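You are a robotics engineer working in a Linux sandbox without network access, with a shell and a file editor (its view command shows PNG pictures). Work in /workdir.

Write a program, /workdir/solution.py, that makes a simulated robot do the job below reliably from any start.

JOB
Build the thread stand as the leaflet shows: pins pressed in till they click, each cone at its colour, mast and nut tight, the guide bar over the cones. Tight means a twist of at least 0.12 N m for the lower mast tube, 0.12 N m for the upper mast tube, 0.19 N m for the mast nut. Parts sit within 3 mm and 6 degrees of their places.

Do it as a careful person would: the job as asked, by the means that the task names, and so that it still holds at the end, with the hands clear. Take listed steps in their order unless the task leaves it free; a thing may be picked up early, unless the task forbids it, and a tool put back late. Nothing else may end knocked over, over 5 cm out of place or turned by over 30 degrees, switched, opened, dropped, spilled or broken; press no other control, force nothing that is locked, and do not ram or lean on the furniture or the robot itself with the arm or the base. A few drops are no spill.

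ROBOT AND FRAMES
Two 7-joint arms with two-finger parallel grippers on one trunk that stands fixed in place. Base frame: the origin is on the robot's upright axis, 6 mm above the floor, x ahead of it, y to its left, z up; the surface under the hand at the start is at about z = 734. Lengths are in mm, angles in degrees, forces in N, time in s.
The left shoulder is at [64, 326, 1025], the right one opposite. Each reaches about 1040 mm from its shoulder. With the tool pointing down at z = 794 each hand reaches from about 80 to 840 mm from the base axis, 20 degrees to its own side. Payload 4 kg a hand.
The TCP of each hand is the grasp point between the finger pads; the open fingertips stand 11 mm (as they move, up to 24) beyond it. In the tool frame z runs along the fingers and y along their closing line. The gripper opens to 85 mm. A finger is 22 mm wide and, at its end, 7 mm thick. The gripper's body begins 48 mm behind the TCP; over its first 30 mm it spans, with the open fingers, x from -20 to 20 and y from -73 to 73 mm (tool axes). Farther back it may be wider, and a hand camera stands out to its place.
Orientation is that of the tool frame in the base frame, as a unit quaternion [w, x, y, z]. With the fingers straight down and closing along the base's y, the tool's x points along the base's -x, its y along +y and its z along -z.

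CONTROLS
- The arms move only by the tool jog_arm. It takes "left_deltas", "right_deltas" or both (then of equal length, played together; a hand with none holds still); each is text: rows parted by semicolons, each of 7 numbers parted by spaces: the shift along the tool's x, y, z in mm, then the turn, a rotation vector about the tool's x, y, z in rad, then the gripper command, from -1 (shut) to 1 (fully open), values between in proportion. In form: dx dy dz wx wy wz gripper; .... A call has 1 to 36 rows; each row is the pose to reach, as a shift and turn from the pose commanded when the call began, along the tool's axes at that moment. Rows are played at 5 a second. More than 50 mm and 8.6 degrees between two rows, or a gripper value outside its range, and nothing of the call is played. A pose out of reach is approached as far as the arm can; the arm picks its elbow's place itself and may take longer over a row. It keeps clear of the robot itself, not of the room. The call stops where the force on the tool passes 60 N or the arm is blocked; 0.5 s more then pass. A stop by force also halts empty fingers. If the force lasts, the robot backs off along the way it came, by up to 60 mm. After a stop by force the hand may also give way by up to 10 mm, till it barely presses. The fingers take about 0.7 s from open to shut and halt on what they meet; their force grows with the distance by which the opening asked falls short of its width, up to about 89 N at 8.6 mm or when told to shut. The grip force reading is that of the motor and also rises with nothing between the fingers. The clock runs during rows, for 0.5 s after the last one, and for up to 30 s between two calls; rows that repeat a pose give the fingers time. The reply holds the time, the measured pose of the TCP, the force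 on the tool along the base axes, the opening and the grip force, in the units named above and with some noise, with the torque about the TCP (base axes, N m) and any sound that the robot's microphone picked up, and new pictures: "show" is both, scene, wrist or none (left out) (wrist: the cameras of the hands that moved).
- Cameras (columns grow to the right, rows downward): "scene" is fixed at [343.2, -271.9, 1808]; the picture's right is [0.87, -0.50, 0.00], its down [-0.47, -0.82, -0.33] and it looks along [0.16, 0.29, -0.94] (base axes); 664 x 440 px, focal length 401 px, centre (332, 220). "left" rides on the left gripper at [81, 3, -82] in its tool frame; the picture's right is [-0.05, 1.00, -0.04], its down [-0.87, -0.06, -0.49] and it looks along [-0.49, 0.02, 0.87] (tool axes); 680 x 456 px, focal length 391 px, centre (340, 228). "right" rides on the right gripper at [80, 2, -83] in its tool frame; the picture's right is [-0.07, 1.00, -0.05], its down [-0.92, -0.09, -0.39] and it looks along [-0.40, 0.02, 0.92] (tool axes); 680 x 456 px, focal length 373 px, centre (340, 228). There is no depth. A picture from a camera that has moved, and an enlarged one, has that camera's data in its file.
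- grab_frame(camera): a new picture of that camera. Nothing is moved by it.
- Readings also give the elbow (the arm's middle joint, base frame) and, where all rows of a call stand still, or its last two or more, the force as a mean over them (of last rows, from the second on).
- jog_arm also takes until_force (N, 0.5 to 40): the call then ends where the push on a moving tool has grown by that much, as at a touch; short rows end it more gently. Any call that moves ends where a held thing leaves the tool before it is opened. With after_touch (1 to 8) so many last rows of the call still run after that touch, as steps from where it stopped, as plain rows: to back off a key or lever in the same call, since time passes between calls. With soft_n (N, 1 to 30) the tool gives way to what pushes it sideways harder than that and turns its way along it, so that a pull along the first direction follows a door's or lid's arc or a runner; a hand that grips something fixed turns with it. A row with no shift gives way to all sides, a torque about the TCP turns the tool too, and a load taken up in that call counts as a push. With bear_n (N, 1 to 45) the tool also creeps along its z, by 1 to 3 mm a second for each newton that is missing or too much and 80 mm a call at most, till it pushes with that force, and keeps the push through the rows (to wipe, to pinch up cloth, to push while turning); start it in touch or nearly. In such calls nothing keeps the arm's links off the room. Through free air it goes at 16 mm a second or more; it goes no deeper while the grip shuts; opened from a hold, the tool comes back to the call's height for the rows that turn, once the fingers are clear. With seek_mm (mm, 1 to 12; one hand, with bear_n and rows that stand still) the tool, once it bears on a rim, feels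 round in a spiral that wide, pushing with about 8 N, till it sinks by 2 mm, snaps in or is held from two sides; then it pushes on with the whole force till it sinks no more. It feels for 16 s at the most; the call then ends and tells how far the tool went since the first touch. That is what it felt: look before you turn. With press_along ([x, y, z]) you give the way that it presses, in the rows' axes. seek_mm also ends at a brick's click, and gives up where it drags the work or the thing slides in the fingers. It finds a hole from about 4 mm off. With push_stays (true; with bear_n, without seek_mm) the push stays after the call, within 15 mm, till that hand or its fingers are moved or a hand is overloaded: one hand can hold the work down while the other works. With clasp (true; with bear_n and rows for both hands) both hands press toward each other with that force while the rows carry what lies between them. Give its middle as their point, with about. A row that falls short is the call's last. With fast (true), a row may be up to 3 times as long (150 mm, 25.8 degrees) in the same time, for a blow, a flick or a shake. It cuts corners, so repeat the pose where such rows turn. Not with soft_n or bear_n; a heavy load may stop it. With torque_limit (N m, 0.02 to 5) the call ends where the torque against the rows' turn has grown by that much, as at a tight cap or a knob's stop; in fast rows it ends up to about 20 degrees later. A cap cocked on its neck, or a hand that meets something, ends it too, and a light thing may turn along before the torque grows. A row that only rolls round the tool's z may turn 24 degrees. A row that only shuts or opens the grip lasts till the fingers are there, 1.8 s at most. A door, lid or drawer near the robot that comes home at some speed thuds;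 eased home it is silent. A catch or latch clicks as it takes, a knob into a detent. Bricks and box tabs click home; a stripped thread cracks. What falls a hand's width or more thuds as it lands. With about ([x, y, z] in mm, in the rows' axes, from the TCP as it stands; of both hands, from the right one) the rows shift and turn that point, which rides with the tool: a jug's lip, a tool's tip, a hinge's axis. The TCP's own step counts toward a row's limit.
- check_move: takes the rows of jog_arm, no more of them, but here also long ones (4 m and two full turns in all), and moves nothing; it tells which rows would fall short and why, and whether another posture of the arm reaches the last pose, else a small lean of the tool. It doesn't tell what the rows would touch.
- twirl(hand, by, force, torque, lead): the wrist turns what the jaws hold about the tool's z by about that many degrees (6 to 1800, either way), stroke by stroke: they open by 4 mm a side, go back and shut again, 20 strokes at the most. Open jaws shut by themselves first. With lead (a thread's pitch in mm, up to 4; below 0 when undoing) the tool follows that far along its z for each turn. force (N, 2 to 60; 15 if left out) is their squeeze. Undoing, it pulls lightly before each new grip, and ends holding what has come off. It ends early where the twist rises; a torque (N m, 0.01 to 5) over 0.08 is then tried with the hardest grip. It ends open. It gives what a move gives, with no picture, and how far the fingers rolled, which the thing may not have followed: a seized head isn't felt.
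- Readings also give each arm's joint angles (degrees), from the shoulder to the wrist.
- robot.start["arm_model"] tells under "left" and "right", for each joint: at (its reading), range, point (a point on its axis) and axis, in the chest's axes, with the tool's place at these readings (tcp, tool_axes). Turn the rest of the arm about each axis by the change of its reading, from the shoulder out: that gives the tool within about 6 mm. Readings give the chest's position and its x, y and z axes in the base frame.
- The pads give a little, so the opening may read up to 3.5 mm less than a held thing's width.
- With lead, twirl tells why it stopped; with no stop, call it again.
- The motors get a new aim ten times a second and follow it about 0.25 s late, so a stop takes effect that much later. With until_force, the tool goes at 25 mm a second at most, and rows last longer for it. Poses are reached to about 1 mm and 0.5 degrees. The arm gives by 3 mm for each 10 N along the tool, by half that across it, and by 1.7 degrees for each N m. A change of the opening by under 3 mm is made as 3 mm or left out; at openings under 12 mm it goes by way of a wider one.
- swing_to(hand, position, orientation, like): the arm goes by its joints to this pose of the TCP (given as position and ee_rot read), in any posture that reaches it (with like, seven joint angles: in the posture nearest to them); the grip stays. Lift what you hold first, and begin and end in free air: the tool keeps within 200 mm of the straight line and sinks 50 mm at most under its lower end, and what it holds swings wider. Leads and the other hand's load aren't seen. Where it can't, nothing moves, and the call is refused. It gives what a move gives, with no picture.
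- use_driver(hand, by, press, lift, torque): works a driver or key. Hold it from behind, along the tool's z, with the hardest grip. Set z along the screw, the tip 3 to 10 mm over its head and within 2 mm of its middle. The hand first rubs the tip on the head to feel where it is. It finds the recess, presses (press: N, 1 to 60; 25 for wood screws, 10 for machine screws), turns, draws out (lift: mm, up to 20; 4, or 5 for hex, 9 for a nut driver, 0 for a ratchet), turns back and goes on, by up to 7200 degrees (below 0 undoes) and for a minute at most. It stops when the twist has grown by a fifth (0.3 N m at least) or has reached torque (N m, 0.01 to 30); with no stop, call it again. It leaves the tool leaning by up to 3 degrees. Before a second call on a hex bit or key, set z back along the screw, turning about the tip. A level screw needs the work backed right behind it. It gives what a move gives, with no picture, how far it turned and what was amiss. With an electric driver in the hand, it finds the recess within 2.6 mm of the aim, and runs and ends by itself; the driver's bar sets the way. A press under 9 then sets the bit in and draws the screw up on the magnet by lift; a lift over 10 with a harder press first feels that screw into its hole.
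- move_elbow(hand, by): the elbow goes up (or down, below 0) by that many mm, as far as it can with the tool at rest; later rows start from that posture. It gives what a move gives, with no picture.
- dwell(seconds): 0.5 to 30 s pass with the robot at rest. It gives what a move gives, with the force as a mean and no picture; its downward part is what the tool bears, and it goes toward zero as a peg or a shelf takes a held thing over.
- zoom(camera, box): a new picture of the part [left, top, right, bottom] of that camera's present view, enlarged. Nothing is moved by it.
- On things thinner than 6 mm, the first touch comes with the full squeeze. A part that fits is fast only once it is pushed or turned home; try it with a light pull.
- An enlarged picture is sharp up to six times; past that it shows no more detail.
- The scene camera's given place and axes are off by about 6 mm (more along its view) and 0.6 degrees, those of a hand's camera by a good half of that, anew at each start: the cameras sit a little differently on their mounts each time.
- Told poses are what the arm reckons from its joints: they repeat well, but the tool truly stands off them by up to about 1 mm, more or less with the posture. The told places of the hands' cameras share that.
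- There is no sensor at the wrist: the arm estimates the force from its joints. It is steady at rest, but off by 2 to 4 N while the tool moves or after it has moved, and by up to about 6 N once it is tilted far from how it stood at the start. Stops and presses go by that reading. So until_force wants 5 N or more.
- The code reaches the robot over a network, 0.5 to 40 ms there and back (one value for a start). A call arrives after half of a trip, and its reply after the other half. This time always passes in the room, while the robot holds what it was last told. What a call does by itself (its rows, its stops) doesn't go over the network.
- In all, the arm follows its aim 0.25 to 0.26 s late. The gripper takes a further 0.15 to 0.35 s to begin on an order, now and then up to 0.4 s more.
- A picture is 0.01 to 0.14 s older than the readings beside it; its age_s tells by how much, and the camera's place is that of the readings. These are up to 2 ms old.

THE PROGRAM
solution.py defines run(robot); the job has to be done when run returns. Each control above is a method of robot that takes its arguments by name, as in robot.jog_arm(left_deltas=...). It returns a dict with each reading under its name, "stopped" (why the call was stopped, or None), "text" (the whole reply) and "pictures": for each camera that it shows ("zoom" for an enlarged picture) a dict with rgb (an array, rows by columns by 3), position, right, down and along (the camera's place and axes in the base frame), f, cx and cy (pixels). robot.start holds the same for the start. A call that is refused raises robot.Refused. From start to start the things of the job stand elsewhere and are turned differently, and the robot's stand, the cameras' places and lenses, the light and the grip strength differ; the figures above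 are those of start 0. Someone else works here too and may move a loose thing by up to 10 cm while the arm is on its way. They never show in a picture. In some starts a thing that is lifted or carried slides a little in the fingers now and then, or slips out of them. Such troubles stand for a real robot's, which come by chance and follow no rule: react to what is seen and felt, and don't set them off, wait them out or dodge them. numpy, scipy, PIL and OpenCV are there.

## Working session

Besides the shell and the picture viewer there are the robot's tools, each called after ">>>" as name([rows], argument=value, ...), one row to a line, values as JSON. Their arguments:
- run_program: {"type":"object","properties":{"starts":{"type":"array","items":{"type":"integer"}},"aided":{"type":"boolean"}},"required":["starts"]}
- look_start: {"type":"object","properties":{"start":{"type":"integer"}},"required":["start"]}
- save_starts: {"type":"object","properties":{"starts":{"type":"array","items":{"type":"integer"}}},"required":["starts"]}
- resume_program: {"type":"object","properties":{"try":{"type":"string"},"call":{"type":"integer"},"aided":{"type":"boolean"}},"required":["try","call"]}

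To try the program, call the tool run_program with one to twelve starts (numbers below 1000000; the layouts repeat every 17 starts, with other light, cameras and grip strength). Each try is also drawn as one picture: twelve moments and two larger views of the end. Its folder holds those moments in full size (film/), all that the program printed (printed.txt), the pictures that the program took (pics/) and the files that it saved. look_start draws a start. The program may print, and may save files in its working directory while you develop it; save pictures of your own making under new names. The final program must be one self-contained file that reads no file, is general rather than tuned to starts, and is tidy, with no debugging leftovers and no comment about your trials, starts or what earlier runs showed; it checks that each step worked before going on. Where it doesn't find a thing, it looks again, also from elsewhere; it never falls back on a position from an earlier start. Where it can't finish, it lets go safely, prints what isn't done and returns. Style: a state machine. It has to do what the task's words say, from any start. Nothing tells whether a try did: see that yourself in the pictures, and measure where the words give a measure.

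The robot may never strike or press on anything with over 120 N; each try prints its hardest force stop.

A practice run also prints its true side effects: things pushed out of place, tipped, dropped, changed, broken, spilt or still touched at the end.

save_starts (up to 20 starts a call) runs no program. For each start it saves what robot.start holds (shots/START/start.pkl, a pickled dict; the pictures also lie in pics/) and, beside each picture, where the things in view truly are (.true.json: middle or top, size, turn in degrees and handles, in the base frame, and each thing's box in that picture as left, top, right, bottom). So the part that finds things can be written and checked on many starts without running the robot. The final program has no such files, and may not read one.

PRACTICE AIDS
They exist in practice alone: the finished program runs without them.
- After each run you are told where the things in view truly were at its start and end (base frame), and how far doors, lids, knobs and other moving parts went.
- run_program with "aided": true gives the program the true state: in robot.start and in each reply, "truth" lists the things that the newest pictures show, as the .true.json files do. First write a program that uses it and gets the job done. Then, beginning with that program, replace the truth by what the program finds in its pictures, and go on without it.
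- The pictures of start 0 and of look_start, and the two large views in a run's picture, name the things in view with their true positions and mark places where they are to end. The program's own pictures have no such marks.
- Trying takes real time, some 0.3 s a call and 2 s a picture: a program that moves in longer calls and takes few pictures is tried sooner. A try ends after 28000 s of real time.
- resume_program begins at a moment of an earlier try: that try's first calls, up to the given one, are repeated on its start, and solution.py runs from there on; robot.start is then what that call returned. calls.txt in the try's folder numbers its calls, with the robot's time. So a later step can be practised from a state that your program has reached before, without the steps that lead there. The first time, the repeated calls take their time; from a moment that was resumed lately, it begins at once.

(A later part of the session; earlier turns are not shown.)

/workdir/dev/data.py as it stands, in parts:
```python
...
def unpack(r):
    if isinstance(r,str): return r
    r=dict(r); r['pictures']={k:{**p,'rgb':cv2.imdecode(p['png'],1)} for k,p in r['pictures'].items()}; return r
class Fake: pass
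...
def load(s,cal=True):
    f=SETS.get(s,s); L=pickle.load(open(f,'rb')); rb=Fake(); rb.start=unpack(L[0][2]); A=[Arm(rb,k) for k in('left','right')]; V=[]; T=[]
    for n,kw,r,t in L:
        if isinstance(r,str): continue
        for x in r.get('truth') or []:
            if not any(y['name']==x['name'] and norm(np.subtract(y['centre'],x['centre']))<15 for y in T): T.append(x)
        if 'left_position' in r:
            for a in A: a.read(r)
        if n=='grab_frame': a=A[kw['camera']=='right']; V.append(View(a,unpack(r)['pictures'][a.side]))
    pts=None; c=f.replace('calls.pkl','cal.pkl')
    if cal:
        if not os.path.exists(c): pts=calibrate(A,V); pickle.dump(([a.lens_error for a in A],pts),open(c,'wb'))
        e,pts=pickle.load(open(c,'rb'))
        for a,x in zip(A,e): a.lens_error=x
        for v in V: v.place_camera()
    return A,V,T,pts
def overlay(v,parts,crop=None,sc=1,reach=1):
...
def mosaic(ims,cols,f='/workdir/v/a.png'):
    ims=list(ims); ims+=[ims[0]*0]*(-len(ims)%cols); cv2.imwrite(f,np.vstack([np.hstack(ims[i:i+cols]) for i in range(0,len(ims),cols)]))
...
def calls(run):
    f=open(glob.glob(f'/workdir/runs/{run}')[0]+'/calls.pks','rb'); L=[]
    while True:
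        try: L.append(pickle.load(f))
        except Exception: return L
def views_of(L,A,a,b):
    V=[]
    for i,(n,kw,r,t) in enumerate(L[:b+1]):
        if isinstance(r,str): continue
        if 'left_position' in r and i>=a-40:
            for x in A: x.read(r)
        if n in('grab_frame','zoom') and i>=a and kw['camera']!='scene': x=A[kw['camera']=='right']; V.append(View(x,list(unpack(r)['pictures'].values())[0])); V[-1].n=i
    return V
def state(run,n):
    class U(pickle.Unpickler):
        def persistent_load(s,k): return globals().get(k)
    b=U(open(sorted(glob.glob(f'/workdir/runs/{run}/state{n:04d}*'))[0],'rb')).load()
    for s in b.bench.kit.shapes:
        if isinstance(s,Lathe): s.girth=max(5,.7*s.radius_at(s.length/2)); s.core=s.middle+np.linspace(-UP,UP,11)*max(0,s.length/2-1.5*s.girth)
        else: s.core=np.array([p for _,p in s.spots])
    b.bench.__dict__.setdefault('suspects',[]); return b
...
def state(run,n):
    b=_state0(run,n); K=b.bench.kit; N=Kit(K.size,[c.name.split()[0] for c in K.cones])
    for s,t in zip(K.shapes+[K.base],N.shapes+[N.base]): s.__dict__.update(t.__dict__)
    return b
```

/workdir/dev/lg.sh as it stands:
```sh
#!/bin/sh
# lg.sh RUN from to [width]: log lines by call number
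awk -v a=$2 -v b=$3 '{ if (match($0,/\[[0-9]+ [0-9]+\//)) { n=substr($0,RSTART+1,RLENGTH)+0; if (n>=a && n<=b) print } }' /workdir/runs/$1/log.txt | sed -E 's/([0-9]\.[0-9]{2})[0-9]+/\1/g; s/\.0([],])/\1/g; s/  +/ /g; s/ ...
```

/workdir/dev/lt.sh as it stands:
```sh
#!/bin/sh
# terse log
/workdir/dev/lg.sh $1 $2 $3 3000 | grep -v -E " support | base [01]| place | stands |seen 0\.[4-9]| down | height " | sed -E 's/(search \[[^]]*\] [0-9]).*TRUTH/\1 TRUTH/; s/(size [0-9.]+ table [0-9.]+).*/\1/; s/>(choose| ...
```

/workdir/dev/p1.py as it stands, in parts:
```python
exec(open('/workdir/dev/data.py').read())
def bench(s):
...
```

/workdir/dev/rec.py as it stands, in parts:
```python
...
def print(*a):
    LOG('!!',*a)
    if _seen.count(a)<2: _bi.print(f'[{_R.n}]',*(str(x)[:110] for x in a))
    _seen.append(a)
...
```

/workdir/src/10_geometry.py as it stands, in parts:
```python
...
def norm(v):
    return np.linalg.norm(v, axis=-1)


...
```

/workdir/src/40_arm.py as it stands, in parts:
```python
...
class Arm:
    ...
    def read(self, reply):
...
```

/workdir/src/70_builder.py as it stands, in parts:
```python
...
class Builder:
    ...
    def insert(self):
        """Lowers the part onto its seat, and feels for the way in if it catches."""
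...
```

>>> run_program(starts=[153,156,161,162], aided=true)

```text
start 153: the program ran to its end; ended at 1968 s after 954 calls; force stops 0; side effects: stand cone3 was dropped, not set down; stand cone1 was dropped, not set down; stand lower was dropped, not set down; stand upper was dropped, not set down; stand guide was dropped, not set down; picture: runs/025_start153/film.png
truly, at the start (base frame, mm): thread stand base middle [641.0, 28.0, 747.0], turned 56.0 degrees; cone holder middle [540.0, 480.0, 757.0], turned 175.0 degrees; red thread cone middle [660.0, -273.0, 783.0], turned 80.0 degrees; cone holder middle [575.0, 411.0, 757.0], turned 167.0 degrees; yellow thread cone middle [524.0, -274.0, 783.0], turned -59.0 degrees; cone holder middle [537.0, 362.0, 757.0], turned -157.0 degrees; green thread cone middle [678.0, -394.0, 783.0], turned -44.0 degrees; cone holder middle [504.0, 239.0, 757.0], turned 77.0 degrees; blue thread cone middle [574.0, -456.0, 775.0], turned 177.0 degrees; thread guide bar middle [705.0, 352.0, 749.0], turned 39.0 degrees; spool pin middle [626.0, 401.0, 781.0], turned -10.0 degrees; spool pin middle [595.0, 360.0, 779.0], turned 69.0 degrees; spool pin middle [614.0, 327.0, 781.0], turned -10.0 degrees; spool pin middle [584.0, 309.0, 779.0], turned 170.0 degrees; lower mast tube middle [675.0, -195.0, 793.0], turned 79.0 degrees; upper mast tube middle [627.0, -208.0, 801.0], turned -178.0 degrees
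truly, at the end (base frame, mm): thread stand base middle [641.0, 28.0, 747.0], turned 56.0 degrees; red thread cone middle [604.0, -57.0, 798.0], turned -15.0 degrees; yellow thread cone middle [637.0, -7.0, 798.0], turned -113.0 degrees; cone holder middle [673.0, 45.0, 768.0], turned -135.0 degrees; green thread cone middle [673.0, 45.0, 798.0], turned -9.0 degrees; blue thread cone middle [707.0, 95.0, 798.0], turned -87.0 degrees; thread guide bar middle [651.0, 23.0, 763.0], turned 55.0 degrees; spool pin middle [707.0, 95.0, 777.0], turned -149.0 degrees; spool pin middle [638.0, -7.0, 777.0], turned -43.0 degrees; spool pin middle [672.0, 44.0, 777.0], turned 77.0 degrees; lower mast tube middle [614.0, 47.0, 802.0], turned -6.0 degrees; upper mast tube middle [614.0, 47.0, 902.0], turned 53.0 degrees; mast nut middle [614.0, 47.0, 959.0], turned -23.0 degrees; thread cone board middle [627.0, -269.0, 742.0], turned -88.0 degrees; spool pin board middle [630.0, 344.0, 744.0], turned -100.0 degrees
truly, parts that move: drawer box left front ear turns from 90 (shut) to 0 (open) degrees: 0 at the start, 0 to 0 on the way, 0 at the end
[123] Setback: the left arm INJECTED DROP of the pin
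[163] Setback: the left arm INJECTED DROP of the pin
[199] Setback: the left arm stopped in row 24 (left hand): the held thing left the tool; the commanded pose is now t
[322] Setback: the right arm INJECTED DROP of the lower mast tube
[390] Setback: the left arm INJECTED DROP of the cone holder
[442] Setback: the left arm INJECTED DROP of the cone holder
[520] Setback: the right arm INJECTED DROP of the green cone
[565] Setback: the right arm INJECTED DROP of the yellow cone
[601] Setback: the right arm INJECTED DROP of the red cone
[649] Setback: the right arm INJECTED DROP of the upper mast tube
[689] Setback: the upper mast tube is not where it was
[753] Setback: the upper mast tube is not on its seat
[788] Setback: the left arm INJECTED DROP of the guide bar
[802] Setback: the guide bar can't be taken by either hand
[814] Setback: the guide bar can't be taken by either hand
[897] Setback: the left arm INJECTED DROP of the mast nut
[943] Not done: guide bar.

start 156: the program ran to its end; ended at 1827 s after 1048 calls; force stops 0; side effects: stand nut on the floor; stand guide was dropped, not set down; picture: runs/025_start156/film.png
truly, at the start (base frame, mm): thread stand base middle [714.0, 194.0, 763.0], turned 106.0 degrees; cone holder middle [541.0, 606.0, 774.0], turned -119.0 degrees; red thread cone middle [749.0, -239.0, 802.0], turned 50.0 degrees; cone holder middle [502.0, 523.0, 774.0], turned -68.0 degrees; yellow thread cone middle [566.0, -225.0, 793.0], turned 116.0 degrees; cone holder middle [531.0, 427.0, 774.0], turned 158.0 degrees; green thread cone middle [760.0, -87.0, 802.0], turned 142.0 degrees; cone holder middle [481.0, 359.0, 774.0], turned 123.0 degrees; blue thread cone middle [656.0, -281.0, 802.0],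 turned -70.0 degrees; thread guide bar middle [621.0, 519.0, 766.0], turned 86.0 degrees; spool pin middle [558.0, 553.0, 799.0], turned 1.0 degrees; spool pin middle [563.0, 514.0, 799.0], turned 8.0 degrees; spool pin middle [569.0, 475.0, 799.0], turned -176.0 degrees; spool pin middle [575.0, 436.0, 799.0], turned 8.0 degrees; lower mast tube middle [683.0, -31.0, 813.0], turned 51.0 degrees; upper mast tube middle [761.0, -32.0, 821.0], turned -75.0 degrees
truly, at the end (base frame, mm): thread stand base middle [685.0, 204.0, 763.0], turned 100.0 degrees; red thread cone middle [718.0, 112.0, 817.0], turned 53.0 degrees; yellow thread cone middle [711.0, 176.0, 818.0], turned -107.0 degrees; green thread cone middle [696.0, 240.0, 817.0], turned 132.0 degrees; blue thread cone middle [687.0, 304.0, 817.0], turned 30.0 degrees; thread guide bar middle [653.0, 260.0, 799.0], turned 117.0 degrees; lower mast tube middle [650.0, 198.0, 821.0], turned 136.0 degrees; upper mast tube middle [650.0, 198.0, 928.0], turned 143.0 degrees; spool pin board middle [581.0, 496.0, 761.0], turned -82.0 degrees; thread cone board middle [669.0, -143.0, 759.0], turned -65.0 degrees
[219] Setback: the left arm INJECTED DROP of the pin
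[316] Setback: the left arm INJECTED DROP of the lower mast tube
[412] Setback: the left arm stopped in row 15 (left hand): the held thing left the tool; the commanded pose is now t
[415] Setback: the left arm INJECTED DROP of the cone holder
[461] Setback: the base is not where it was
[537] Setback: the right arm INJECTED DROP of the blue cone
[580] Setback: the right arm INJECTED DROP of the green cone
[623] Setback: the left arm INJECTED DROP of the yellow cone
[670] Setback: the right arm stopped in row 7 (right hand): the held thing left the tool; the commanded pose is now 
[728] Setback: the right arm INJECTED DROP of the red cone
[767] Setback: the right arm INJECTED DROP of the upper mast tube
[835] Setback: the left arm INJECTED DROP of the guide bar
[858] Setback: the left arm INJECTED DROP of the mast nut
[872] Setback: the mast nut can't be taken by either hand
[896] Setback: the mast nut can't be taken by either hand
[995] Setback: the mast nut is not where it was
[1023] Setback: the mast nut has no room for the fingers beside it
[1038] Not done: guide bar, mast nut.

start 161: the program ran to its end; ended at 699 s after 624 calls; force stops 0; side effects: none; picture: runs/025_start161/film.png
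truly, at the start (base frame, mm): thread stand base middle [546.0, 23.0, 748.0], turned 97.0 degrees; cone holder middle [478.0, 490.0, 750.0], turned 51.0 degrees; red thread cone middle [612.0, -426.0, 786.0], turned -10.0 degrees; cone holder middle [434.0, 354.0, 758.0], turned 128.0 degrees; yellow thread cone middle [468.0, -375.0, 786.0], turned 122.0 degrees; cone holder middle [539.0, 205.0, 758.0], turned 126.0 degrees; green thread cone middle [643.0, -325.0, 786.0], turned -112.0 degrees; cone holder middle [657.0, 179.0, 750.0], turned 94.0 degrees; blue thread cone middle [474.0, -432.0, 786.0], turned -111.0 degrees; thread guide bar middle [591.0, 354.0, 750.0], turned 113.0 degrees; spool pin middle [505.0, 378.0, 783.0], turned -111.0 degrees; spool pin middle [514.0, 340.0, 783.0], turned 13.0 degrees; spool pin middle [523.0, 302.0, 783.0], turned 13.0 degrees; spool pin middle [532.0, 263.0, 783.0], turned -180.0 degrees; lower mast tube middle [603.0, -206.0, 797.0], turned -177.0 degrees; upper mast tube middle [537.0, -207.0, 805.0], turned 15.0 degrees
truly, at the end (base frame, mm): thread stand base middle [461.0, 144.0, 770.0], turned -124.0 degrees; cone holder middle [478.0, 490.0, 750.0], turned 51.0 degrees; red thread cone middle [612.0, -426.0, 786.0], turned -10.0 degrees; cone holder middle [434.0, 354.0, 758.0], turned 128.0 degrees; yellow thread cone middle [468.0, -375.0, 786.0], turned 122.0 degrees; cone holder middle [540.0, 206.0, 758.0], turned 126.0 degrees; green thread cone middle [643.0, -325.0, 786.0], turned -112.0 degrees; cone holder middle [657.0, 179.0, 750.0], turned 94.0 degrees; blue thread cone middle [474.0, -432.0, 786.0], turned -111.0 degrees; thread guide bar middle [591.0, 354.0, 750.0], turned 113.0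 degrees; spool pin middle [421.0, 122.0, 796.0], turned 6.0 degrees; spool pin middle [461.0, 173.0, 807.0], turned 122.0 degrees; spool pin middle [388.0, 69.0, 785.0], turned 133.0 degrees; spool pin middle [496.0, 227.0, 819.0], turned -75.0 degrees; lower mast tube middle [394.0, 44.0, 759.0], turned -36.0 degrees; upper mast tube middle [537.0, -207.0, 805.0], turned 15.0 degrees
[169] Setback: the left arm INJECTED DROP of the pin
[212] Setback: the right arm INJECTED DROP of the lower mast tube
[215] Setback: the right arm stopped in row 4 (right hand): the held thing left the tool; the commanded pose is now 
[242] Setback: the base is not where it was
[260] Setback: the base is not found
[273] Setback: the base is not found
[622] Not done: lower mast tube, cone holder, cone holder, cone holder, cone holder, red cone, yellow cone, green co

start 162: the program ran to its end; ended at 2033 s after 1115 calls; force stops 0; side effects: stand cone2 was dropped, not set down; picture: runs/025_start162/film.png
truly, at the start (base frame, mm): thread stand base middle [602.0, 93.0, 752.0], turned 122.0 degrees; cone holder middle [399.0, 523.0, 763.0], turned -58.0 degrees; red thread cone middle [681.0, -196.0, 789.0], turned -27.0 degrees; cone holder middle [389.0, 417.0, 763.0], turned 118.0 degrees; yellow thread cone middle [481.0, -256.0, 789.0], turned -94.0 degrees; cone holder middle [378.0, 328.0, 763.0], turned 153.0 degrees; green thread cone middle [712.0, -371.0, 781.0], turned -104.0 degrees; cone holder middle [413.0, 279.0, 763.0], turned -11.0 degrees; blue thread cone middle [619.0, -390.0, 781.0], turned 67.0 degrees; thread guide bar middle [518.0, 434.0, 755.0], turned 74.0 degrees; spool pin middle [410.0, 467.0, 785.0], turned -107.0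 degrees; spool pin middle [445.0, 432.0, 787.0], turned 141.0 degrees; spool pin middle [455.0, 395.0, 787.0], turned 49.0 degrees; spool pin middle [466.0, 358.0, 787.0], turned 17.0 degrees; lower mast tube middle [624.0, -112.0, 800.0], turned -42.0 degrees; upper mast tube middle [546.0, -124.0, 808.0], turned 105.0 degrees
truly, at the end (base frame, mm): thread stand base middle [602.0, 93.0, 752.0], turned 122.0 degrees; red thread cone middle [666.0, 21.0, 805.0], turned 65.0 degrees; yellow thread cone middle [634.0, 76.0, 805.0], turned 15.0 degrees; green thread cone middle [600.0, 130.0, 805.0], turned -13.0 degrees; cone holder middle [566.0, 183.0, 774.0], turned 38.0 degrees; blue thread cone middle [575.0, 77.0, 831.0], turned 167.0 degrees; thread guide bar middle [518.0, 434.0, 755.0], turned 74.0 degrees; spool pin middle [567.0, 183.0, 783.0], turned 113.0 degrees; lower mast tube middle [573.0, 75.0, 809.0], turned 133.0 degrees; upper mast tube middle [507.0, 16.0, 747.0], turned 13.0 degrees; mast nut middle [474.0, -150.0, 754.0], turned 176.0 degrees; spool pin board middle [463.0, 417.0, 749.0], turned -73.0 degrees; thread stand leaflet middle [791.0, 214.0, 871.0], turned -80.0 degrees
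[122] Setback: the left arm INJECTED DROP of the pin
[283] Setback: the right arm INJECTED DROP of the lower mast tube
[357] Setback: the left arm INJECTED DROP of the cone holder
[412] Setback: the left arm INJECTED DROP of the cone holder
[482] Setback: the right arm INJECTED DROP of the blue cone
[538] Setback: the right arm INJECTED DROP of the yellow cone
[575] Setback: the right arm INJECTED DROP of the red cone
[613] Setback: the right arm INJECTED DROP of the upper mast tube
[663] Setback: the upper mast tube does not go onto its seat
[674] Setback: the upper mast tube does not go onto its seat
[991] Setback: the right arm stopped in row 4 (right hand): the held thing left the tool; the commanded pose is now 
[1106] Not done: blue cone, upper mast tube, guide bar, mast nut.
```

```bash
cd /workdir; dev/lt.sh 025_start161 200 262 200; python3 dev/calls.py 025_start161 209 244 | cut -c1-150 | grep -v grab
```

```text
#203 VERIFY pin 0.56 [ 0.3 -0.1 -0.2] 0.44 -0.00 True
#203 PLAN lower mast tube right 0.39 [ 603.3 -204.9 835.8] lean 0.00 urg 0 None
#210 width 12.30 12.80 [-0.6 0.2 93.6]
#212 !! Setback: the right arm INJECTED DROP of the lower mast tube
#215 !! Setback: the right arm stopped in row 4 (right hand): the held thing left the tool; the commanded pose is now the measured one
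#233 search [511.8 19.2 753.7] 4 TRUTH []
>inspect #233 PLAN lower mast tube left 0.14 [463.2 9.8 848.8] lean 0.00 urg 0 None
#238 width 12.30 12.80 [-0.2 0.4 93.7]
#242 !! Setback: the base is not where it was
>find_base #245 HEARD thud, thud
#260 !! Setback: the base is not found
209 jog_a r 22 {'until_force': 8} t274 p 603.5 -206.5 836.0 | j 4 46 -15 79 13 57 -82 | F -2 1 -1 | w 24.0  
210 jog_a r 1  t275 p 603.6 -206.5 836.2 | j 4 46 -15 79 13 57 -82 | F -2 1 -1 | w 12.3  
212 jog_a r 17 {'fast': False} t280 p 512.1 17.6 873.7 | j 26 46 -22 73 17 64 -82 | F -0 0 0 | w 12.3 INJECTED DROP of the lower mast tube 
213 jog_a r 1  t281 p 512.1 17.6 873.7 | j 26 46 -22 73 17 64 -82 | F -0 0 0 | w 12.3  
215 jog_a r 12 {'fast': False} t282 p 512.3 18.1 975.3 | j 26 41 -24 64 16 78 -81 | F -2 -0 -1 | w 0.0 stopped in row 4 (right hand): the held thing l
216 jog_a r 1  t283 p 512.4 18.2 975.5 | j 26 41 -24 64 16 78 -81 | F -0 -0 -2 | w 0.0  
217 jog_a r 1  t284 p 512.4 18.2 975.5 | j 26 41 -24 64 16 78 -81 | F -0 -0 -2 | w 10.8  
219 jog_a r 10 {'fast': True} t287 p 429.6 -294.8 1089.8 | j -34 6 -9 104 -38 76 -74 | F -1 -0 -1 | w 85.2  
221 jog_a l 9 {'fast': True} t289 p 492.1 70.3 949.7 | j 26 30 -5 84 1 64 -127 | F 2 2 -1 | w 85.2  
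224 jog_a l 8 {'fast': True} t292 p 561.0 43.7 951.2 | j 7 52 -54 60 37 85 -62 | F 1 1 -1 | w 85.2  
227 jog_a l 9 {'fast': True} t294 p 537.0 -31.1 950.4 | j 16 60 -68 54 54 94 15 | F 0 0 -1 | w 85.2  
230 jog_a r 4 {'fast': True} t295 p 421.5 -315.5 1047.3 | j -39 11 -6 112 -44 74 -58 | F -2 -2 -1 | w 85.2  
232 jog_a l 9 {'fast': True} t298 p 464.8 -9.7 949.7 | j 7 60 -85 78 62 93 81 | F 0 1 -1 | w 85.2  
235 jog_a l 4 {'fast': False} t301 p 462.9 8.4 914.7 | j 3 62 -84 82 62 89 77 | F 0 1 0 | w 23.7  
236 zoom l
237 jog_a l 22 {'until_force': 8} t306 p 463.3 9.1 849.4 | j 3 68 -81 87 67 83 74 | F 2 0 -0 | w 23.7  
238 jog_a l 1  t307 p 463.5 9.2 848.2 | j 3 68 -81 87 67 83 74 | F 2 1 0 | w 12.3  
240 jog_a l 13 {'fast': False} t310 p 511.0 17.6 874.3 | j 2 67 -81 78 66 87 76 | F 1 1 -17 | w 12.3  
242 zoom r
243 jog_a l 1  t311 p 510.9 17.6 874.3 | j 2 67 -81 78 66 87 76 | F 1 1 -17 | w 12.3  
```

```bash
cd /workdir && cat > dev/pv.py <<'E'
# pv.py RUN cols width n1 n2 ... : tile pictures of calls
exec(open('/workdir/dev/data.py').read())
L=calls(sys.argv[1]); w=int(sys.argv[3]); ims=[]
for a in sys.argv[4:]:
    lo,hi=(map(int,a.split('-')) if '-' in a else (int(a),)*2)
    for n in range(lo,hi+1):
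        if L[n][0] in('grab_frame','zoom'):
            im=cv2.resize(list(unpack(L[n][2])['pictures'].values())[0]['rgb'][...,::-1],(w,w*2//3),interpolation=cv2.INTER_AREA); cv2.putText(im,str(n),(3,14),0,.5,(255,0,255),1); ims.append(im)
mosaic(ims,int(sys.argv[2]))
E
python3 dev/pv.py 025_start161 4 380 222 225 228 233 236 241 242 249-251; dev/lg.sh 025_start161 233 242 200
```

```text
>recover >search #233 stands lower mast tube [([463, 10, 809], 0, 0.46), ([329, 142, 787], 1, 0.17)]
#233 search [511.8 19.2 753.7] 4 [('cone holder', [657, 180, 749], 0.63, 0), ('cone holder', [539, 206, 759], 0.62, 0), ('mast nut', [452, -201, 750], 0.76, 0), ('lower mast tube', [463, 10, 809], 0.4
>inspect >choose #233 PLAN lower mast tube left 0.14 [463.2 9.8 848.8] lean 0.00 urg 0 None
>approach #236 seen 0.58 0.47 0.46 [ 0.1 0.2 -0. ]
>take #238 width 12.30 12.80 [-0.2 0.4 93.7]
>carry #238 place 0.00 [511.2 18.4 845.5] 0.15 (563.09, 55.68, -118.39)
>align #242 base 0.10 [545.9 22.4 751.3] anchor base 0.14 [ 0.6 -1.5 -1. ]
#242 !! Setback: the base is not where it was
```

View /workdir/v/a.png

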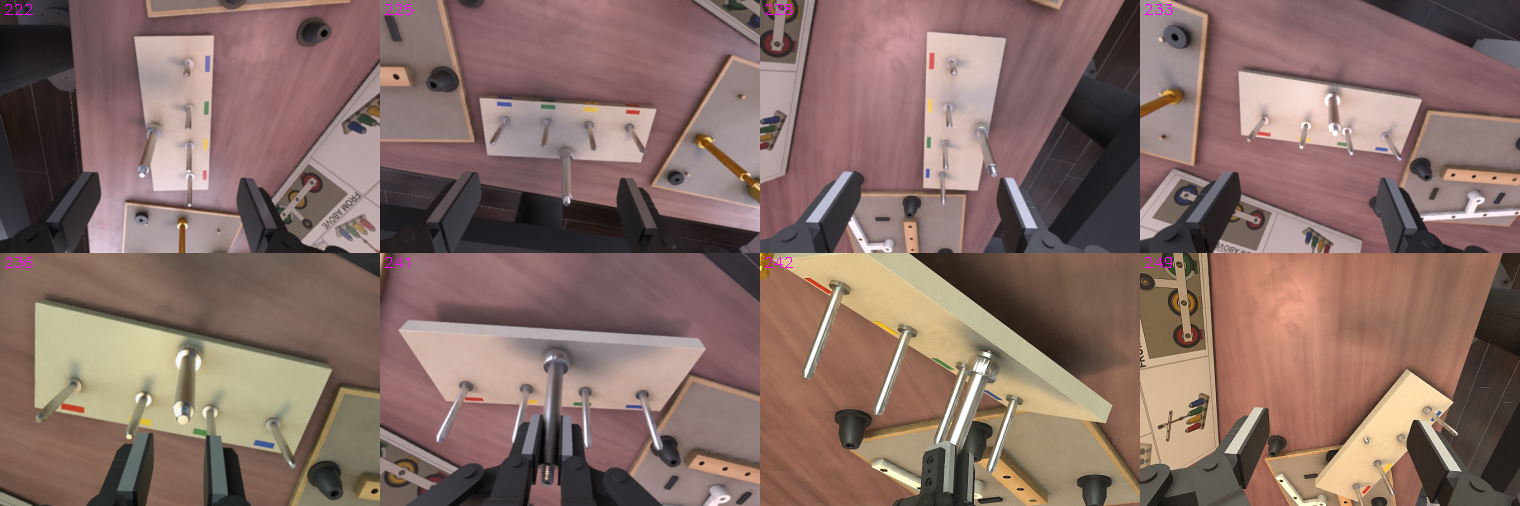

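```bash
cd /workdir && dev/lt.sh 025_start162 482 530 230 | head -12; echo; dev/lt.sh 025_start153 649 830 200 | grep -v -E "width|twirl" | head -40
```

```text
#482 !! Setback: the right arm INJECTED DROP of the blue cone
#498 leans blue cone [([574, 79, 831], 9, 0.7), ([599, 130, 810], 3, 0.18)]
#498 wedged blue cone [([574, 79, 831], 9, 0.7), ([574, 78, 831], 9, 0.7)]
#498 search [564.5 173. 758.9] 4 TRUTH [('blue threa', [574, 78, 830], 9)]
>inspect #510 INSPECT blue cone [598.8 130.1 810.3] 0.18 -> 0.17 0.17 [ 2.1 -1.2 2.6] 3
>survey #510 PLAN green cone right 0.87 [ 710.9 -368.1 813.6] lean 18.00 urg 0 None
#517 width 40.90 40.66 [-18.9 0.5 71.5]
#521 held 0.66 0.66 [-0.2 -0.2 0.8] 0.59 off [-0.1 0.4 77. ] 40.90
#524 BEAR [1.6 1.1 4.4]
#525 SEEK [1.8 1.2 0.6]

#649 !! Setback: the right arm INJECTED DROP of the upper mast tube
#663 lies upper mast tube [([791, -42, 741], 93, 0.39), ([791, -42, 741], 93, 0.38)]
#663 wedged upper mast tube [([791, -42, 741], 93, 0.39), ([791, -42, 741], 93, 0.38)]
#663 search [610.1 -2.6 753.3] 4 TRUTH [('upper mast', [627, -208, 801], 0), ('upper mast', [790, -42, 742], 93)]
>inspect #682 INSPECT upper mast tube [790.8 -42.2 741.1] 0.39 -> 0.67 0.66 [-0. 0.1 -0.1] 93
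#682 PLAN upper mast tube right 5.39 [781.1 6.3 761.4] lean 30.00 urg 0 rough [535.3 -4.8 744.2]
#689 seen 0.00 0.00 0.39 [0. 0. 0.]
#689 !! Setback: the upper mast tube is not where it was
#707 lies upper mast tube [([791, -42, 741], 93, 0.44), ([791, -42, 741], 94, 0.37)]
#707 search [790.8 -42.1 753.3] 4 TRUTH []
>inspect #707 PLAN upper mast tube right 7.84 [781.5 5. 761.3] lean 30.00 urg 0 rough [564.7 46. 744.2]
>put_down #718 put [0.7 0. 1.6]
#734 lies upper mast tube [([499, 10, 741], 93, 0.53), ([499, 10, 741], 94, 0.45)]
#734 search [458.3 56. 753.3] 4 TRUTH []
>inspect #734 PLAN upper mast tube right 4.31 [477.6 28.9 761.2] lean 33.01 urg 1 None
#747 held 0.63 0.63 [ 0.4 -1. -1.1] 1.57 off [-0.9 10. 24.9] 12.00
#753 VERIFY upper mast tube 0.55 [2.4 2.5 5.5] 0.74 -89.70 False
#753 !! Setback: the upper mast tube is not on its seat
#767 search [618. 26. 753.3] 4 TRUTH []
>inspect #767 PLAN upper mast tube left 0.59 [613.8 46.6 937.7] lean 0.00 urg 2 None
#777 tighten 27.99 [-0.15, 0.57, 0.3] None 45.80
#781 VERIFY upper mast tube 0.56 [-0.1 -0.2 0.9] 0.25 0.09 True
#781 PLAN guide bar left 1.78 [707.1 351.4 768.8] lean 6.16 urg 0 None
#788 !! Setback: the left arm INJECTED DROP of the guide bar
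#802 leans guide bar [([643, 28, 765], 8, 0.59), ([642, 28, 957], 1, 0.13)]
#802 search [625.4 37.5 753.3] 4 TRUTH [('thread gui', [704, 352, 749], 4), ('thread gui', [651, 23, 763], 170)]
>inspect #802 !! Setback: the guide bar can't be taken by either hand
#814 leans guide bar [([642, 28, 958], 1, 0.15), ([642, 28, 946], 1, 0.13)]
#814 lies guide bar [([643, 29, 765], 9, 0.6), ([642, 28, 958], 1, 0.15)]
#814 search [643.2 28.4 753.3] 4 TRUTH [('thread gui', [651, 23, 763], 170)]
>inspect #814 !! Setback: the guide bar can't be taken by either hand
#826 leans guide bar [([642, 28, 943], 1, 0.14), ([642, 27, 959], 0, 0.12)]
#826 lies guide bar [([643, 28, 765], 9, 0.6), ([642, 28, 943], 1, 0.14)]
#826 search [643.3 28.6 753.3] 4 TRUTH [('thread gui', [651, 23, 763], 170)]
>inspect #826 !! Setback: the guide bar can't be taken by either hand
```

```bash
cd /workdir && cat > dev/cv.py <<'E'
# cv.py px "RUN a b x y z half" ... : crops round a point from the views between calls a and b (max 4 each)
exec(open('/workdir/dev/data.py').read())
ims=[]; px=int(sys.argv[1])
for arg in sys.argv[2:]:
    run,*r=arg.split(); a,b,x,y,z,h=map(int,r); L=calls(run)
    n=max(k for k in (int(f.split('state')[1][:4]) for f in glob.glob(f'/workdir/runs/{run}/state*')) if k<=b); S=state(run,n)
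    I=[overlay(v,[],(np.array([x,y,z],float),h),px) for v in views_of(L,S.arms,a,b)][:4]; ims+=I+[I[0]*0]*(4-len(I))
mosaic(ims,4 if px>200 else 8)
E
python3 dev/cv.py 280 "025_start162 483 500 575 77 831 90" "025_start153 789 802 645 25 780 140" "025_start156 836 852 660 240 800 150"
```

```text
(no output)
```

View /workdir/v/a.png

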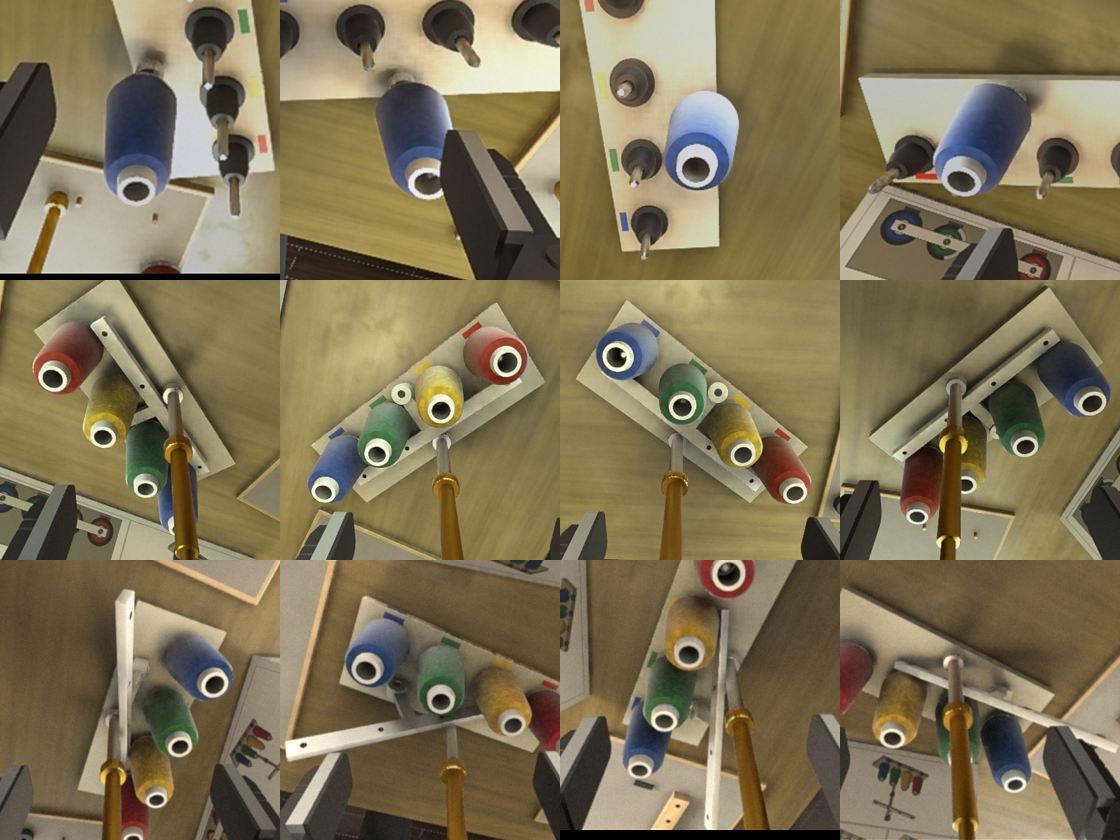

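```bash
cd /workdir && cat > dev/drops.py <<'E'
import sys,glob,re,numpy as np; sys.path.insert(0,'/workdir/dev')
from calls import calls
for d in sorted(sum([glob.glob('/workdir/runs/'+p) for p in sys.argv[1:]],[])):
    run=d.split('/')[-1]
    try: T=open(d+'/log.txt').read()
    except: continue
    ns=[int(m) for m in re.findall(r'\[(\d+) [^\]]*\] !! Setback: [^\n]*left the tool',T)]
    o=f'{run} carries {T.count(">carry")}:'
    if ns:
        L=calls(run)
        for n in ns:
            side='left' if 'left_deltas' in L[n][1] else 'right'
            pl=[(int(a),b) for a,b in re.findall(r'\[(\d+) [^\]]*\] place \S+ \[([^\]]*)\]',T) if int(a)<n][-1]; nm=[b for a,b in re.findall(r'\[(\d+) [^\]]*\] PLAN (.*?) (?:left|right)',T) if int(a)<n][-1]
            g=L[pl[0]][2]; r=L[n][2]
            if 'time_s' not in g or side+'_position' not in g: continue
            o+=f" | {nm.split()[-1]} {r['time_s']-g['time_s']:.0f}s from {np.linalg.norm(np.subtract(r[side+'_position'],g[side+'_position'])):.0f} to {np.linalg.norm((np.array(pl[1].split(),float)-r[side+'_position'])[:2]):.0f}"
    print(o)
E
timeout 500 python3 dev/drops.py '02[0-5]*'; dev/lt.sh 025_start156 858 1040 170 | grep -E "TRUTH|PLAN|Setb|put|HEARD" | head -24;  dev/lt.sh 025_start156 445 462 170 | tail -5; dev/lt.sh 025_start162 613 700 170 | grep -v INSPECT | head -24
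```

```text
020_start21 carries 9: | holder 4s from 360 to 114
020_start23 carries 4: | pin 4s from 362 to 5
020_start24 carries 20:
021_start121 carries 1:
021_start129 carries 14:
021_start130 carries 5:
021_start135 carries 16:
022_start121 carries 6:
022_start124 carries 20: | pin 1s from 133 to 83
022_start130 carries 12: | pin 1s from 89 to 124
022_start140 carries 6:
023_start124 carries 1:
023_start129 carries 1:
023_start130 carries 1:
023_start140 carries 1:
024_start137 carries 26: | tube 1s from 134 to 215
024_start138 carries 32: | pin 3s from 327 to 41 | pin 6s from 331 to 1 | pin 4s from 334 to 2 | pin 3s from 109 to 61 | cone 2s from 146 to 282 | bar 3s from 175 to 228
024_start149 carries 24:
024_start150 carries 36:
025_start153 carries 29: | pin 7s from 123 to 1
025_start156 carries 28: | holder 10s from 314 to 2 | cone 2s from 181 to 338
025_start161 carries 8: | tube 1s from 102 to 1
025_start162 carries 40: | tube 1s from 126 to 91
#858 !! Setback: the left arm INJECTED DROP of the mast nut
#872 search [641.7 187.1 769.8] 4 TRUTH [('mast nut', [626, -69, 766], 0), ('mast nut', [741, 740, 23], 90), ('mast nut', [830, 928, 23], 90), ('mast nut', [947, 1174, 23
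>inspect >survey #872 !! Setback: the mast nut can't be taken by either hand
#884 search [679.1 174.5 769.8] 4 TRUTH [('mast nut', [1173, 1651, 23], 90)]
>survey #896 !! Setback: the mast nut can't be taken by either hand
#908 search [670.8 185.3 769.8] 4 TRUTH [('mast nut', [1173, 1651, 23], 90)]
>survey #920 !! Setback: the mast nut can't be taken by either hand
#932 search [715.3 308.1 769.8] 4 TRUTH [('mast nut', [1173, 1651, 23], 90)]
>survey #944 !! Setback: the mast nut can't be taken by either hand
#956 search [724.5 258.4 769.8] 4 TRUTH [('mast nut', [1173, 1651, 23], 90)]
>survey #980 !! Setback: the mast nut can't be taken by either hand
#992 search [684.7 252.2 769.8] 4 TRUTH [('mast nut', [1173, 1651, 23], 90)]
>inspect >survey #992 PLAN mast nut left 3.30 [630. 76.9 785.3] lean 40.00 urg 1 [506. 206. 749.8]
#995 !! Setback: the mast nut is not where it was
#1007 search [649.2 82. 769.8] 4 TRUTH [('mast nut', [1173, 1651, 23], 90)]
>survey #1019 PLAN mast nut left 8.46 [663.5 148.9 793.6] lean 60.50 urg 1 [506. 206. 749.8]
#1023 !! Setback: the mast nut has no room for the fingers beside it
#1035 search [685.6 159.3 769.8] 4 TRUTH [('mast nut', [1173, 1651, 23], 90)]
#452 search [578.4 238.6 769.4] 4 TRUTH [('cone holde', [570, 239, 783], 3), ('cone holde', [721, 110, 786], 0)]
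>inspect #452 PLAN cone holder left 2.01 [569.9 238.7 779.7] lean 0.00 urg 0 None
#457 width 24.50 26.16 [ 0.1 0.2 30.8]
#461 !! Setback: the base is not where it was
#613 !! Setback: the right arm INJECTED DROP of the upper mast tube
#633 leans blue cone [([595, 83, 802], 14, 0.18), ([577, 60, 801], 2, 0.18)]
#633 lies upper mast tube [([562, 37, 800], 0, 0.41), ([567, 309, 747], 93, 0.17)]
#633 wedged upper mast tube [([562, 37, 800], 0, 0.41), ([562, 37, 800], 0, 0.39)]
#633 search [560.4 61.1 758.9] 4 TRUTH [('upper mast', [562, 36, 800], 0)]
>survey #647 PLAN upper mast tube left 0.28 [562.3 36.6 831.1] lean 0.00 urg 1 None
#650 seen 0.31 0.26 0.41 [-0.2 -0. -0. ]
#652 width 12.40 12.47 [ 0.4 -0.2 91.2]
#657 held 0.59 0.59 [-0.3 -0.3 -0.1] 0.22 off [ 1.4 -14.1 27.9] 12.40
#661 BEAR [ 0.3 1.7 21.8]
#662 SEEK [ 0.4 2.8 21.6]
#663 !! Setback: the upper mast tube does not go onto its seat
#668 held 0.58 0.58 [-1.7 0. -0.4] 1.49 off [ 0.3 -13.1 27.3] 12.40
#672 BEAR [ 1. 0. 21.9]
#673 SEEK [ 0.6 1.7 21.6]
#674 !! Setback: the upper mast tube does not go onto its seat
#679 held 0.61 0.61 [-1.8 0.4 -0.2] 1.31 off [ 1. -13.4 26.9] 12.40
#683 BEAR [ 1.2 1. 18.8]
#684 SEEK [ 1. 3.8 18.7]
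#685 !! Setback: the upper mast tube does not go onto its seat
>put_down #689 put [0.5 0.4 0.9]
```

```bash
cd /workdir && dev/lg.sh 025_start156 403 416 150 | head -12; dev/lg.sh 025_start156 457 490 150 | head -12; dev/lg.sh 025_start153 188 200 150 | head -8; python3 dev/pv.py 025_start156 4 380 460 461 410 411
```

```text
>approach #404 seen 0.67 0.65 0.51 [ 0.1 -0.3 -0. ]
>take #406 width 25.50 26.16 [ 0.5 0.6 31.1]
>carry #406 place 1.94 [729.8 173.1 801.1] 0.25 (692.81, 74.32, -31.52)
>align #410 support 0.35 [-0.2 0.1 0. ]
#410 base 0.84 [703.8 199. 766.9] anchor pin 0.62 [0.5 0.1 0.1]
#410 held 0.65 0.65 [-0.8 -0.2 0.7] 0.13 off [ 0.3 2.2 82.5] 25.50
>insert #412 !! Setback: the left arm stopped in row 15 (left hand): the held thing left the tool; the commanded pose is now the measured one
>recover >carry #413 place 4.17 [729.7 172.3 801.8] 0.31 (692.29, 74.11, -31.40)
#415 !! Setback: the left arm INJECTED DROP of the cone holder
>take #457 width 24.50 26.16 [ 0.1 0.2 30.8]
>carry #457 place 1.86 [729.2 172.6 800.9] 0.34 (690.73, 73.47, -1.27)
>align #461 support 0.01 [-0. -0.1 0. ]
#461 base 0.15 [699.5 202.1 766.9] anchor pin 0.10 [ 1. -0.4 -0.1]
#461 !! Setback: the base is not where it was
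>recover >find_base >recover >carry #486 place 0.93 [709.4 174. 801.2] 0.18 (672.27, 69.31, -35.73)
>align #490 support 0.37 [-0.4 0.2 0. ]
#490 base 0.86 [686. 202.1 767.3] anchor pin 0.60 [ 0.3 -0. 0.1]
#490 held 0.66 0.66 [-0.4 0.1 -2. ] 0.52 off [-0.6 -0.1 84.1] 24.10
>inspect #189 INSPECT pin [664.8 99.8 755.5] 0.40 -> 0.60 0.63 [ 0.1 0.4 -0. ] 93
>choose #189 PLAN pin left 6.41 [648. 133.5 777.8] lean 33.01 urg 1 None
>approach #192 seen 0.54 0.47 0.40 [ 1.1 -1.1 0. ]
>take #193 down True [ 0.4 -0.3 -0.4]
#194 width 7.20 7.28 [-50.8 -0.1 56.7]
>ease_out >carry #195 place 1.91 [655.5 28. 812.6] 60.14 (628.28, 72.57, 129.07)
#199 HEARD thud
#199 !! Setback: the left arm stopped in row 24 (left hand): the held thing left the tool; the commanded pose is now the measured one
```

View /workdir/v/a.png

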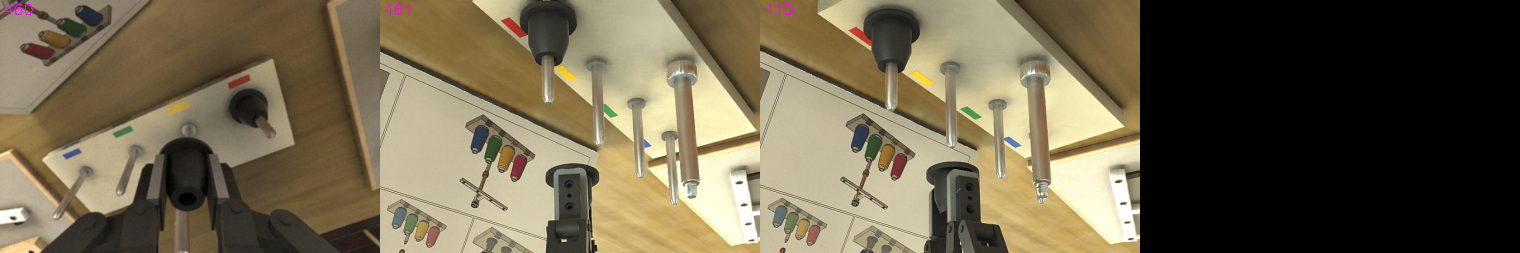

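```bash
cd /workdir && python3 dev/calls.py 025_start156 411 422 | cut -c1-170 | grep -v grab; cat > /tmp/a.py <<'E'
import sys; sys.path.insert(0,'dev')
from calls import calls
L=calls('025_start156'); last=None
for i in range(400,462):
    r=L[i][2]
    if isinstance(r,str): continue
    o=[(x['name'][-6:],x['centre'],x['tilt'],x['yaw']) for x in r.get('truth') or [] if 'stand base' in x['name'] or 'holder' in x['name'] and 140<x['centre'][1]<300]
    if o and o!=last: print(i,o); last=o
E
python3 /tmp/a.py | head -14; dev/lt.sh 025_start156 416 452 150
```

```text
411 jog_a l 5 {'fast': False} t686 p 729.5 172.1 871.2 | j 11 63 -10 34 9 83 28 | F -1 0 -0 | w 25.5  
412 jog_a l 25 {'until_force': 8} t690 p 728.8 171.3 828.1 | j 11 65 -9 37 9 78 28 | F -1 1 2 | w 7.5 stopped in row 15 (left hand): the held thing left the tool; the com
413 jog_a l 1  t690 p 728.8 171.3 828.1 | j 11 65 -9 37 9 78 28 | F -1 0 1 | w 7.5  
415 jog_a l 11 {'fast': False} t694 p 729.3 171.9 931.0 | j 12 63 -9 23 8 94 30 | F 1 -1 1 | w 0.0 INJECTED DROP of the cone holder 
416 jog_a l 1  t694 p 729.3 172.0 930.9 | j 12 63 -9 23 8 94 30 | F 1 -1 1 | w 0.0  
417 jog_a l 1  t696 p 729.2 172.0 930.9 | j 12 63 -9 23 8 94 30 | F 1 -1 1 | w 10.9  
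419 jog_a l 9 {'fast': True} t698 p 685.0 127.7 966.2 | j 9 57 -33 34 27 92 116 | F 0 -0 -0 | w 85.3  
422 jog_a l 9 {'fast': True} t701 p 741.2 170.2 974.6 | j 3 53 -17 39 3 79 45 | F 0 -0 -1 | w 85.3  
400 [('d base', [704.0, 199.0, 763.0], 0, 105.0)]
408 [('d base', [704.0, 199.0, 763.0], 0, 105.0), ('holder', [730.0, 175.0, 869.0], 0, 168.0)]
411 [('d base', [704.0, 199.0, 763.0], 0, 105.0), ('holder', [730.0, 172.0, 856.0], 0, 168.0)]
412 [('d base', [704.0, 199.0, 763.0], 0, 105.0), ('holder', [729.0, 172.0, 786.0], 1, 153.0)]
415 [('d base', [686.0, 202.0, 763.0], 0, 101.0), ('holder', [710.0, 174.0, 787.0], 3, 151.0)]
435 [('d base', [686.0, 202.0, 763.0], 0, 101.0), ('holder', [710.0, 174.0, 827.0], 3, 151.0)]
437 [('d base', [686.0, 202.0, 763.0], 0, 101.0), ('holder', [570.0, 239.0, 783.0], 3, -179.0)]
438 [('d base', [686.0, 202.0, 763.0], 0, 101.0), ('holder', [572.0, 239.0, 766.0], 3, -179.0)]
439 [('d base', [686.0, 202.0, 763.0], 0, 101.0), ('holder', [570.0, 238.0, 765.0], 0, -179.0)]
459 [('d base', [686.0, 202.0, 763.0], 0, 101.0), ('holder', [729.0, 173.0, 870.0], 1, 53.0)]
460 [('d base', [686.0, 202.0, 763.0], 0, 101.0), ('holder', [729.0, 173.0, 871.0], 1, 53.0)]
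#429 search [729.5 172.6 769.4] 4 TRUTH [('cone holde', [729, 172, 786], 1), ('cone holde', [721, 110, 786], 0)]
>inspect #429 PLAN cone holder left 4.32 [715.9 170.7 802.5] lean 0.00 urg 1 rough [570. 238. 749.4]
#434 width 26.50 37.24 [-7.6 0.6 32.6]
>put_down #438 put [1. 0.2 0.4]
#452 search [578.4 238.6 769.4] 4 TRUTH [('cone holde', [570, 239, 783], 3), ('cone holde', [721, 110, 786], 0)]
>inspect #452 PLAN cone holder left 2.01 [569.9 238.7 779.7] lean 0.00 urg 0 None
```

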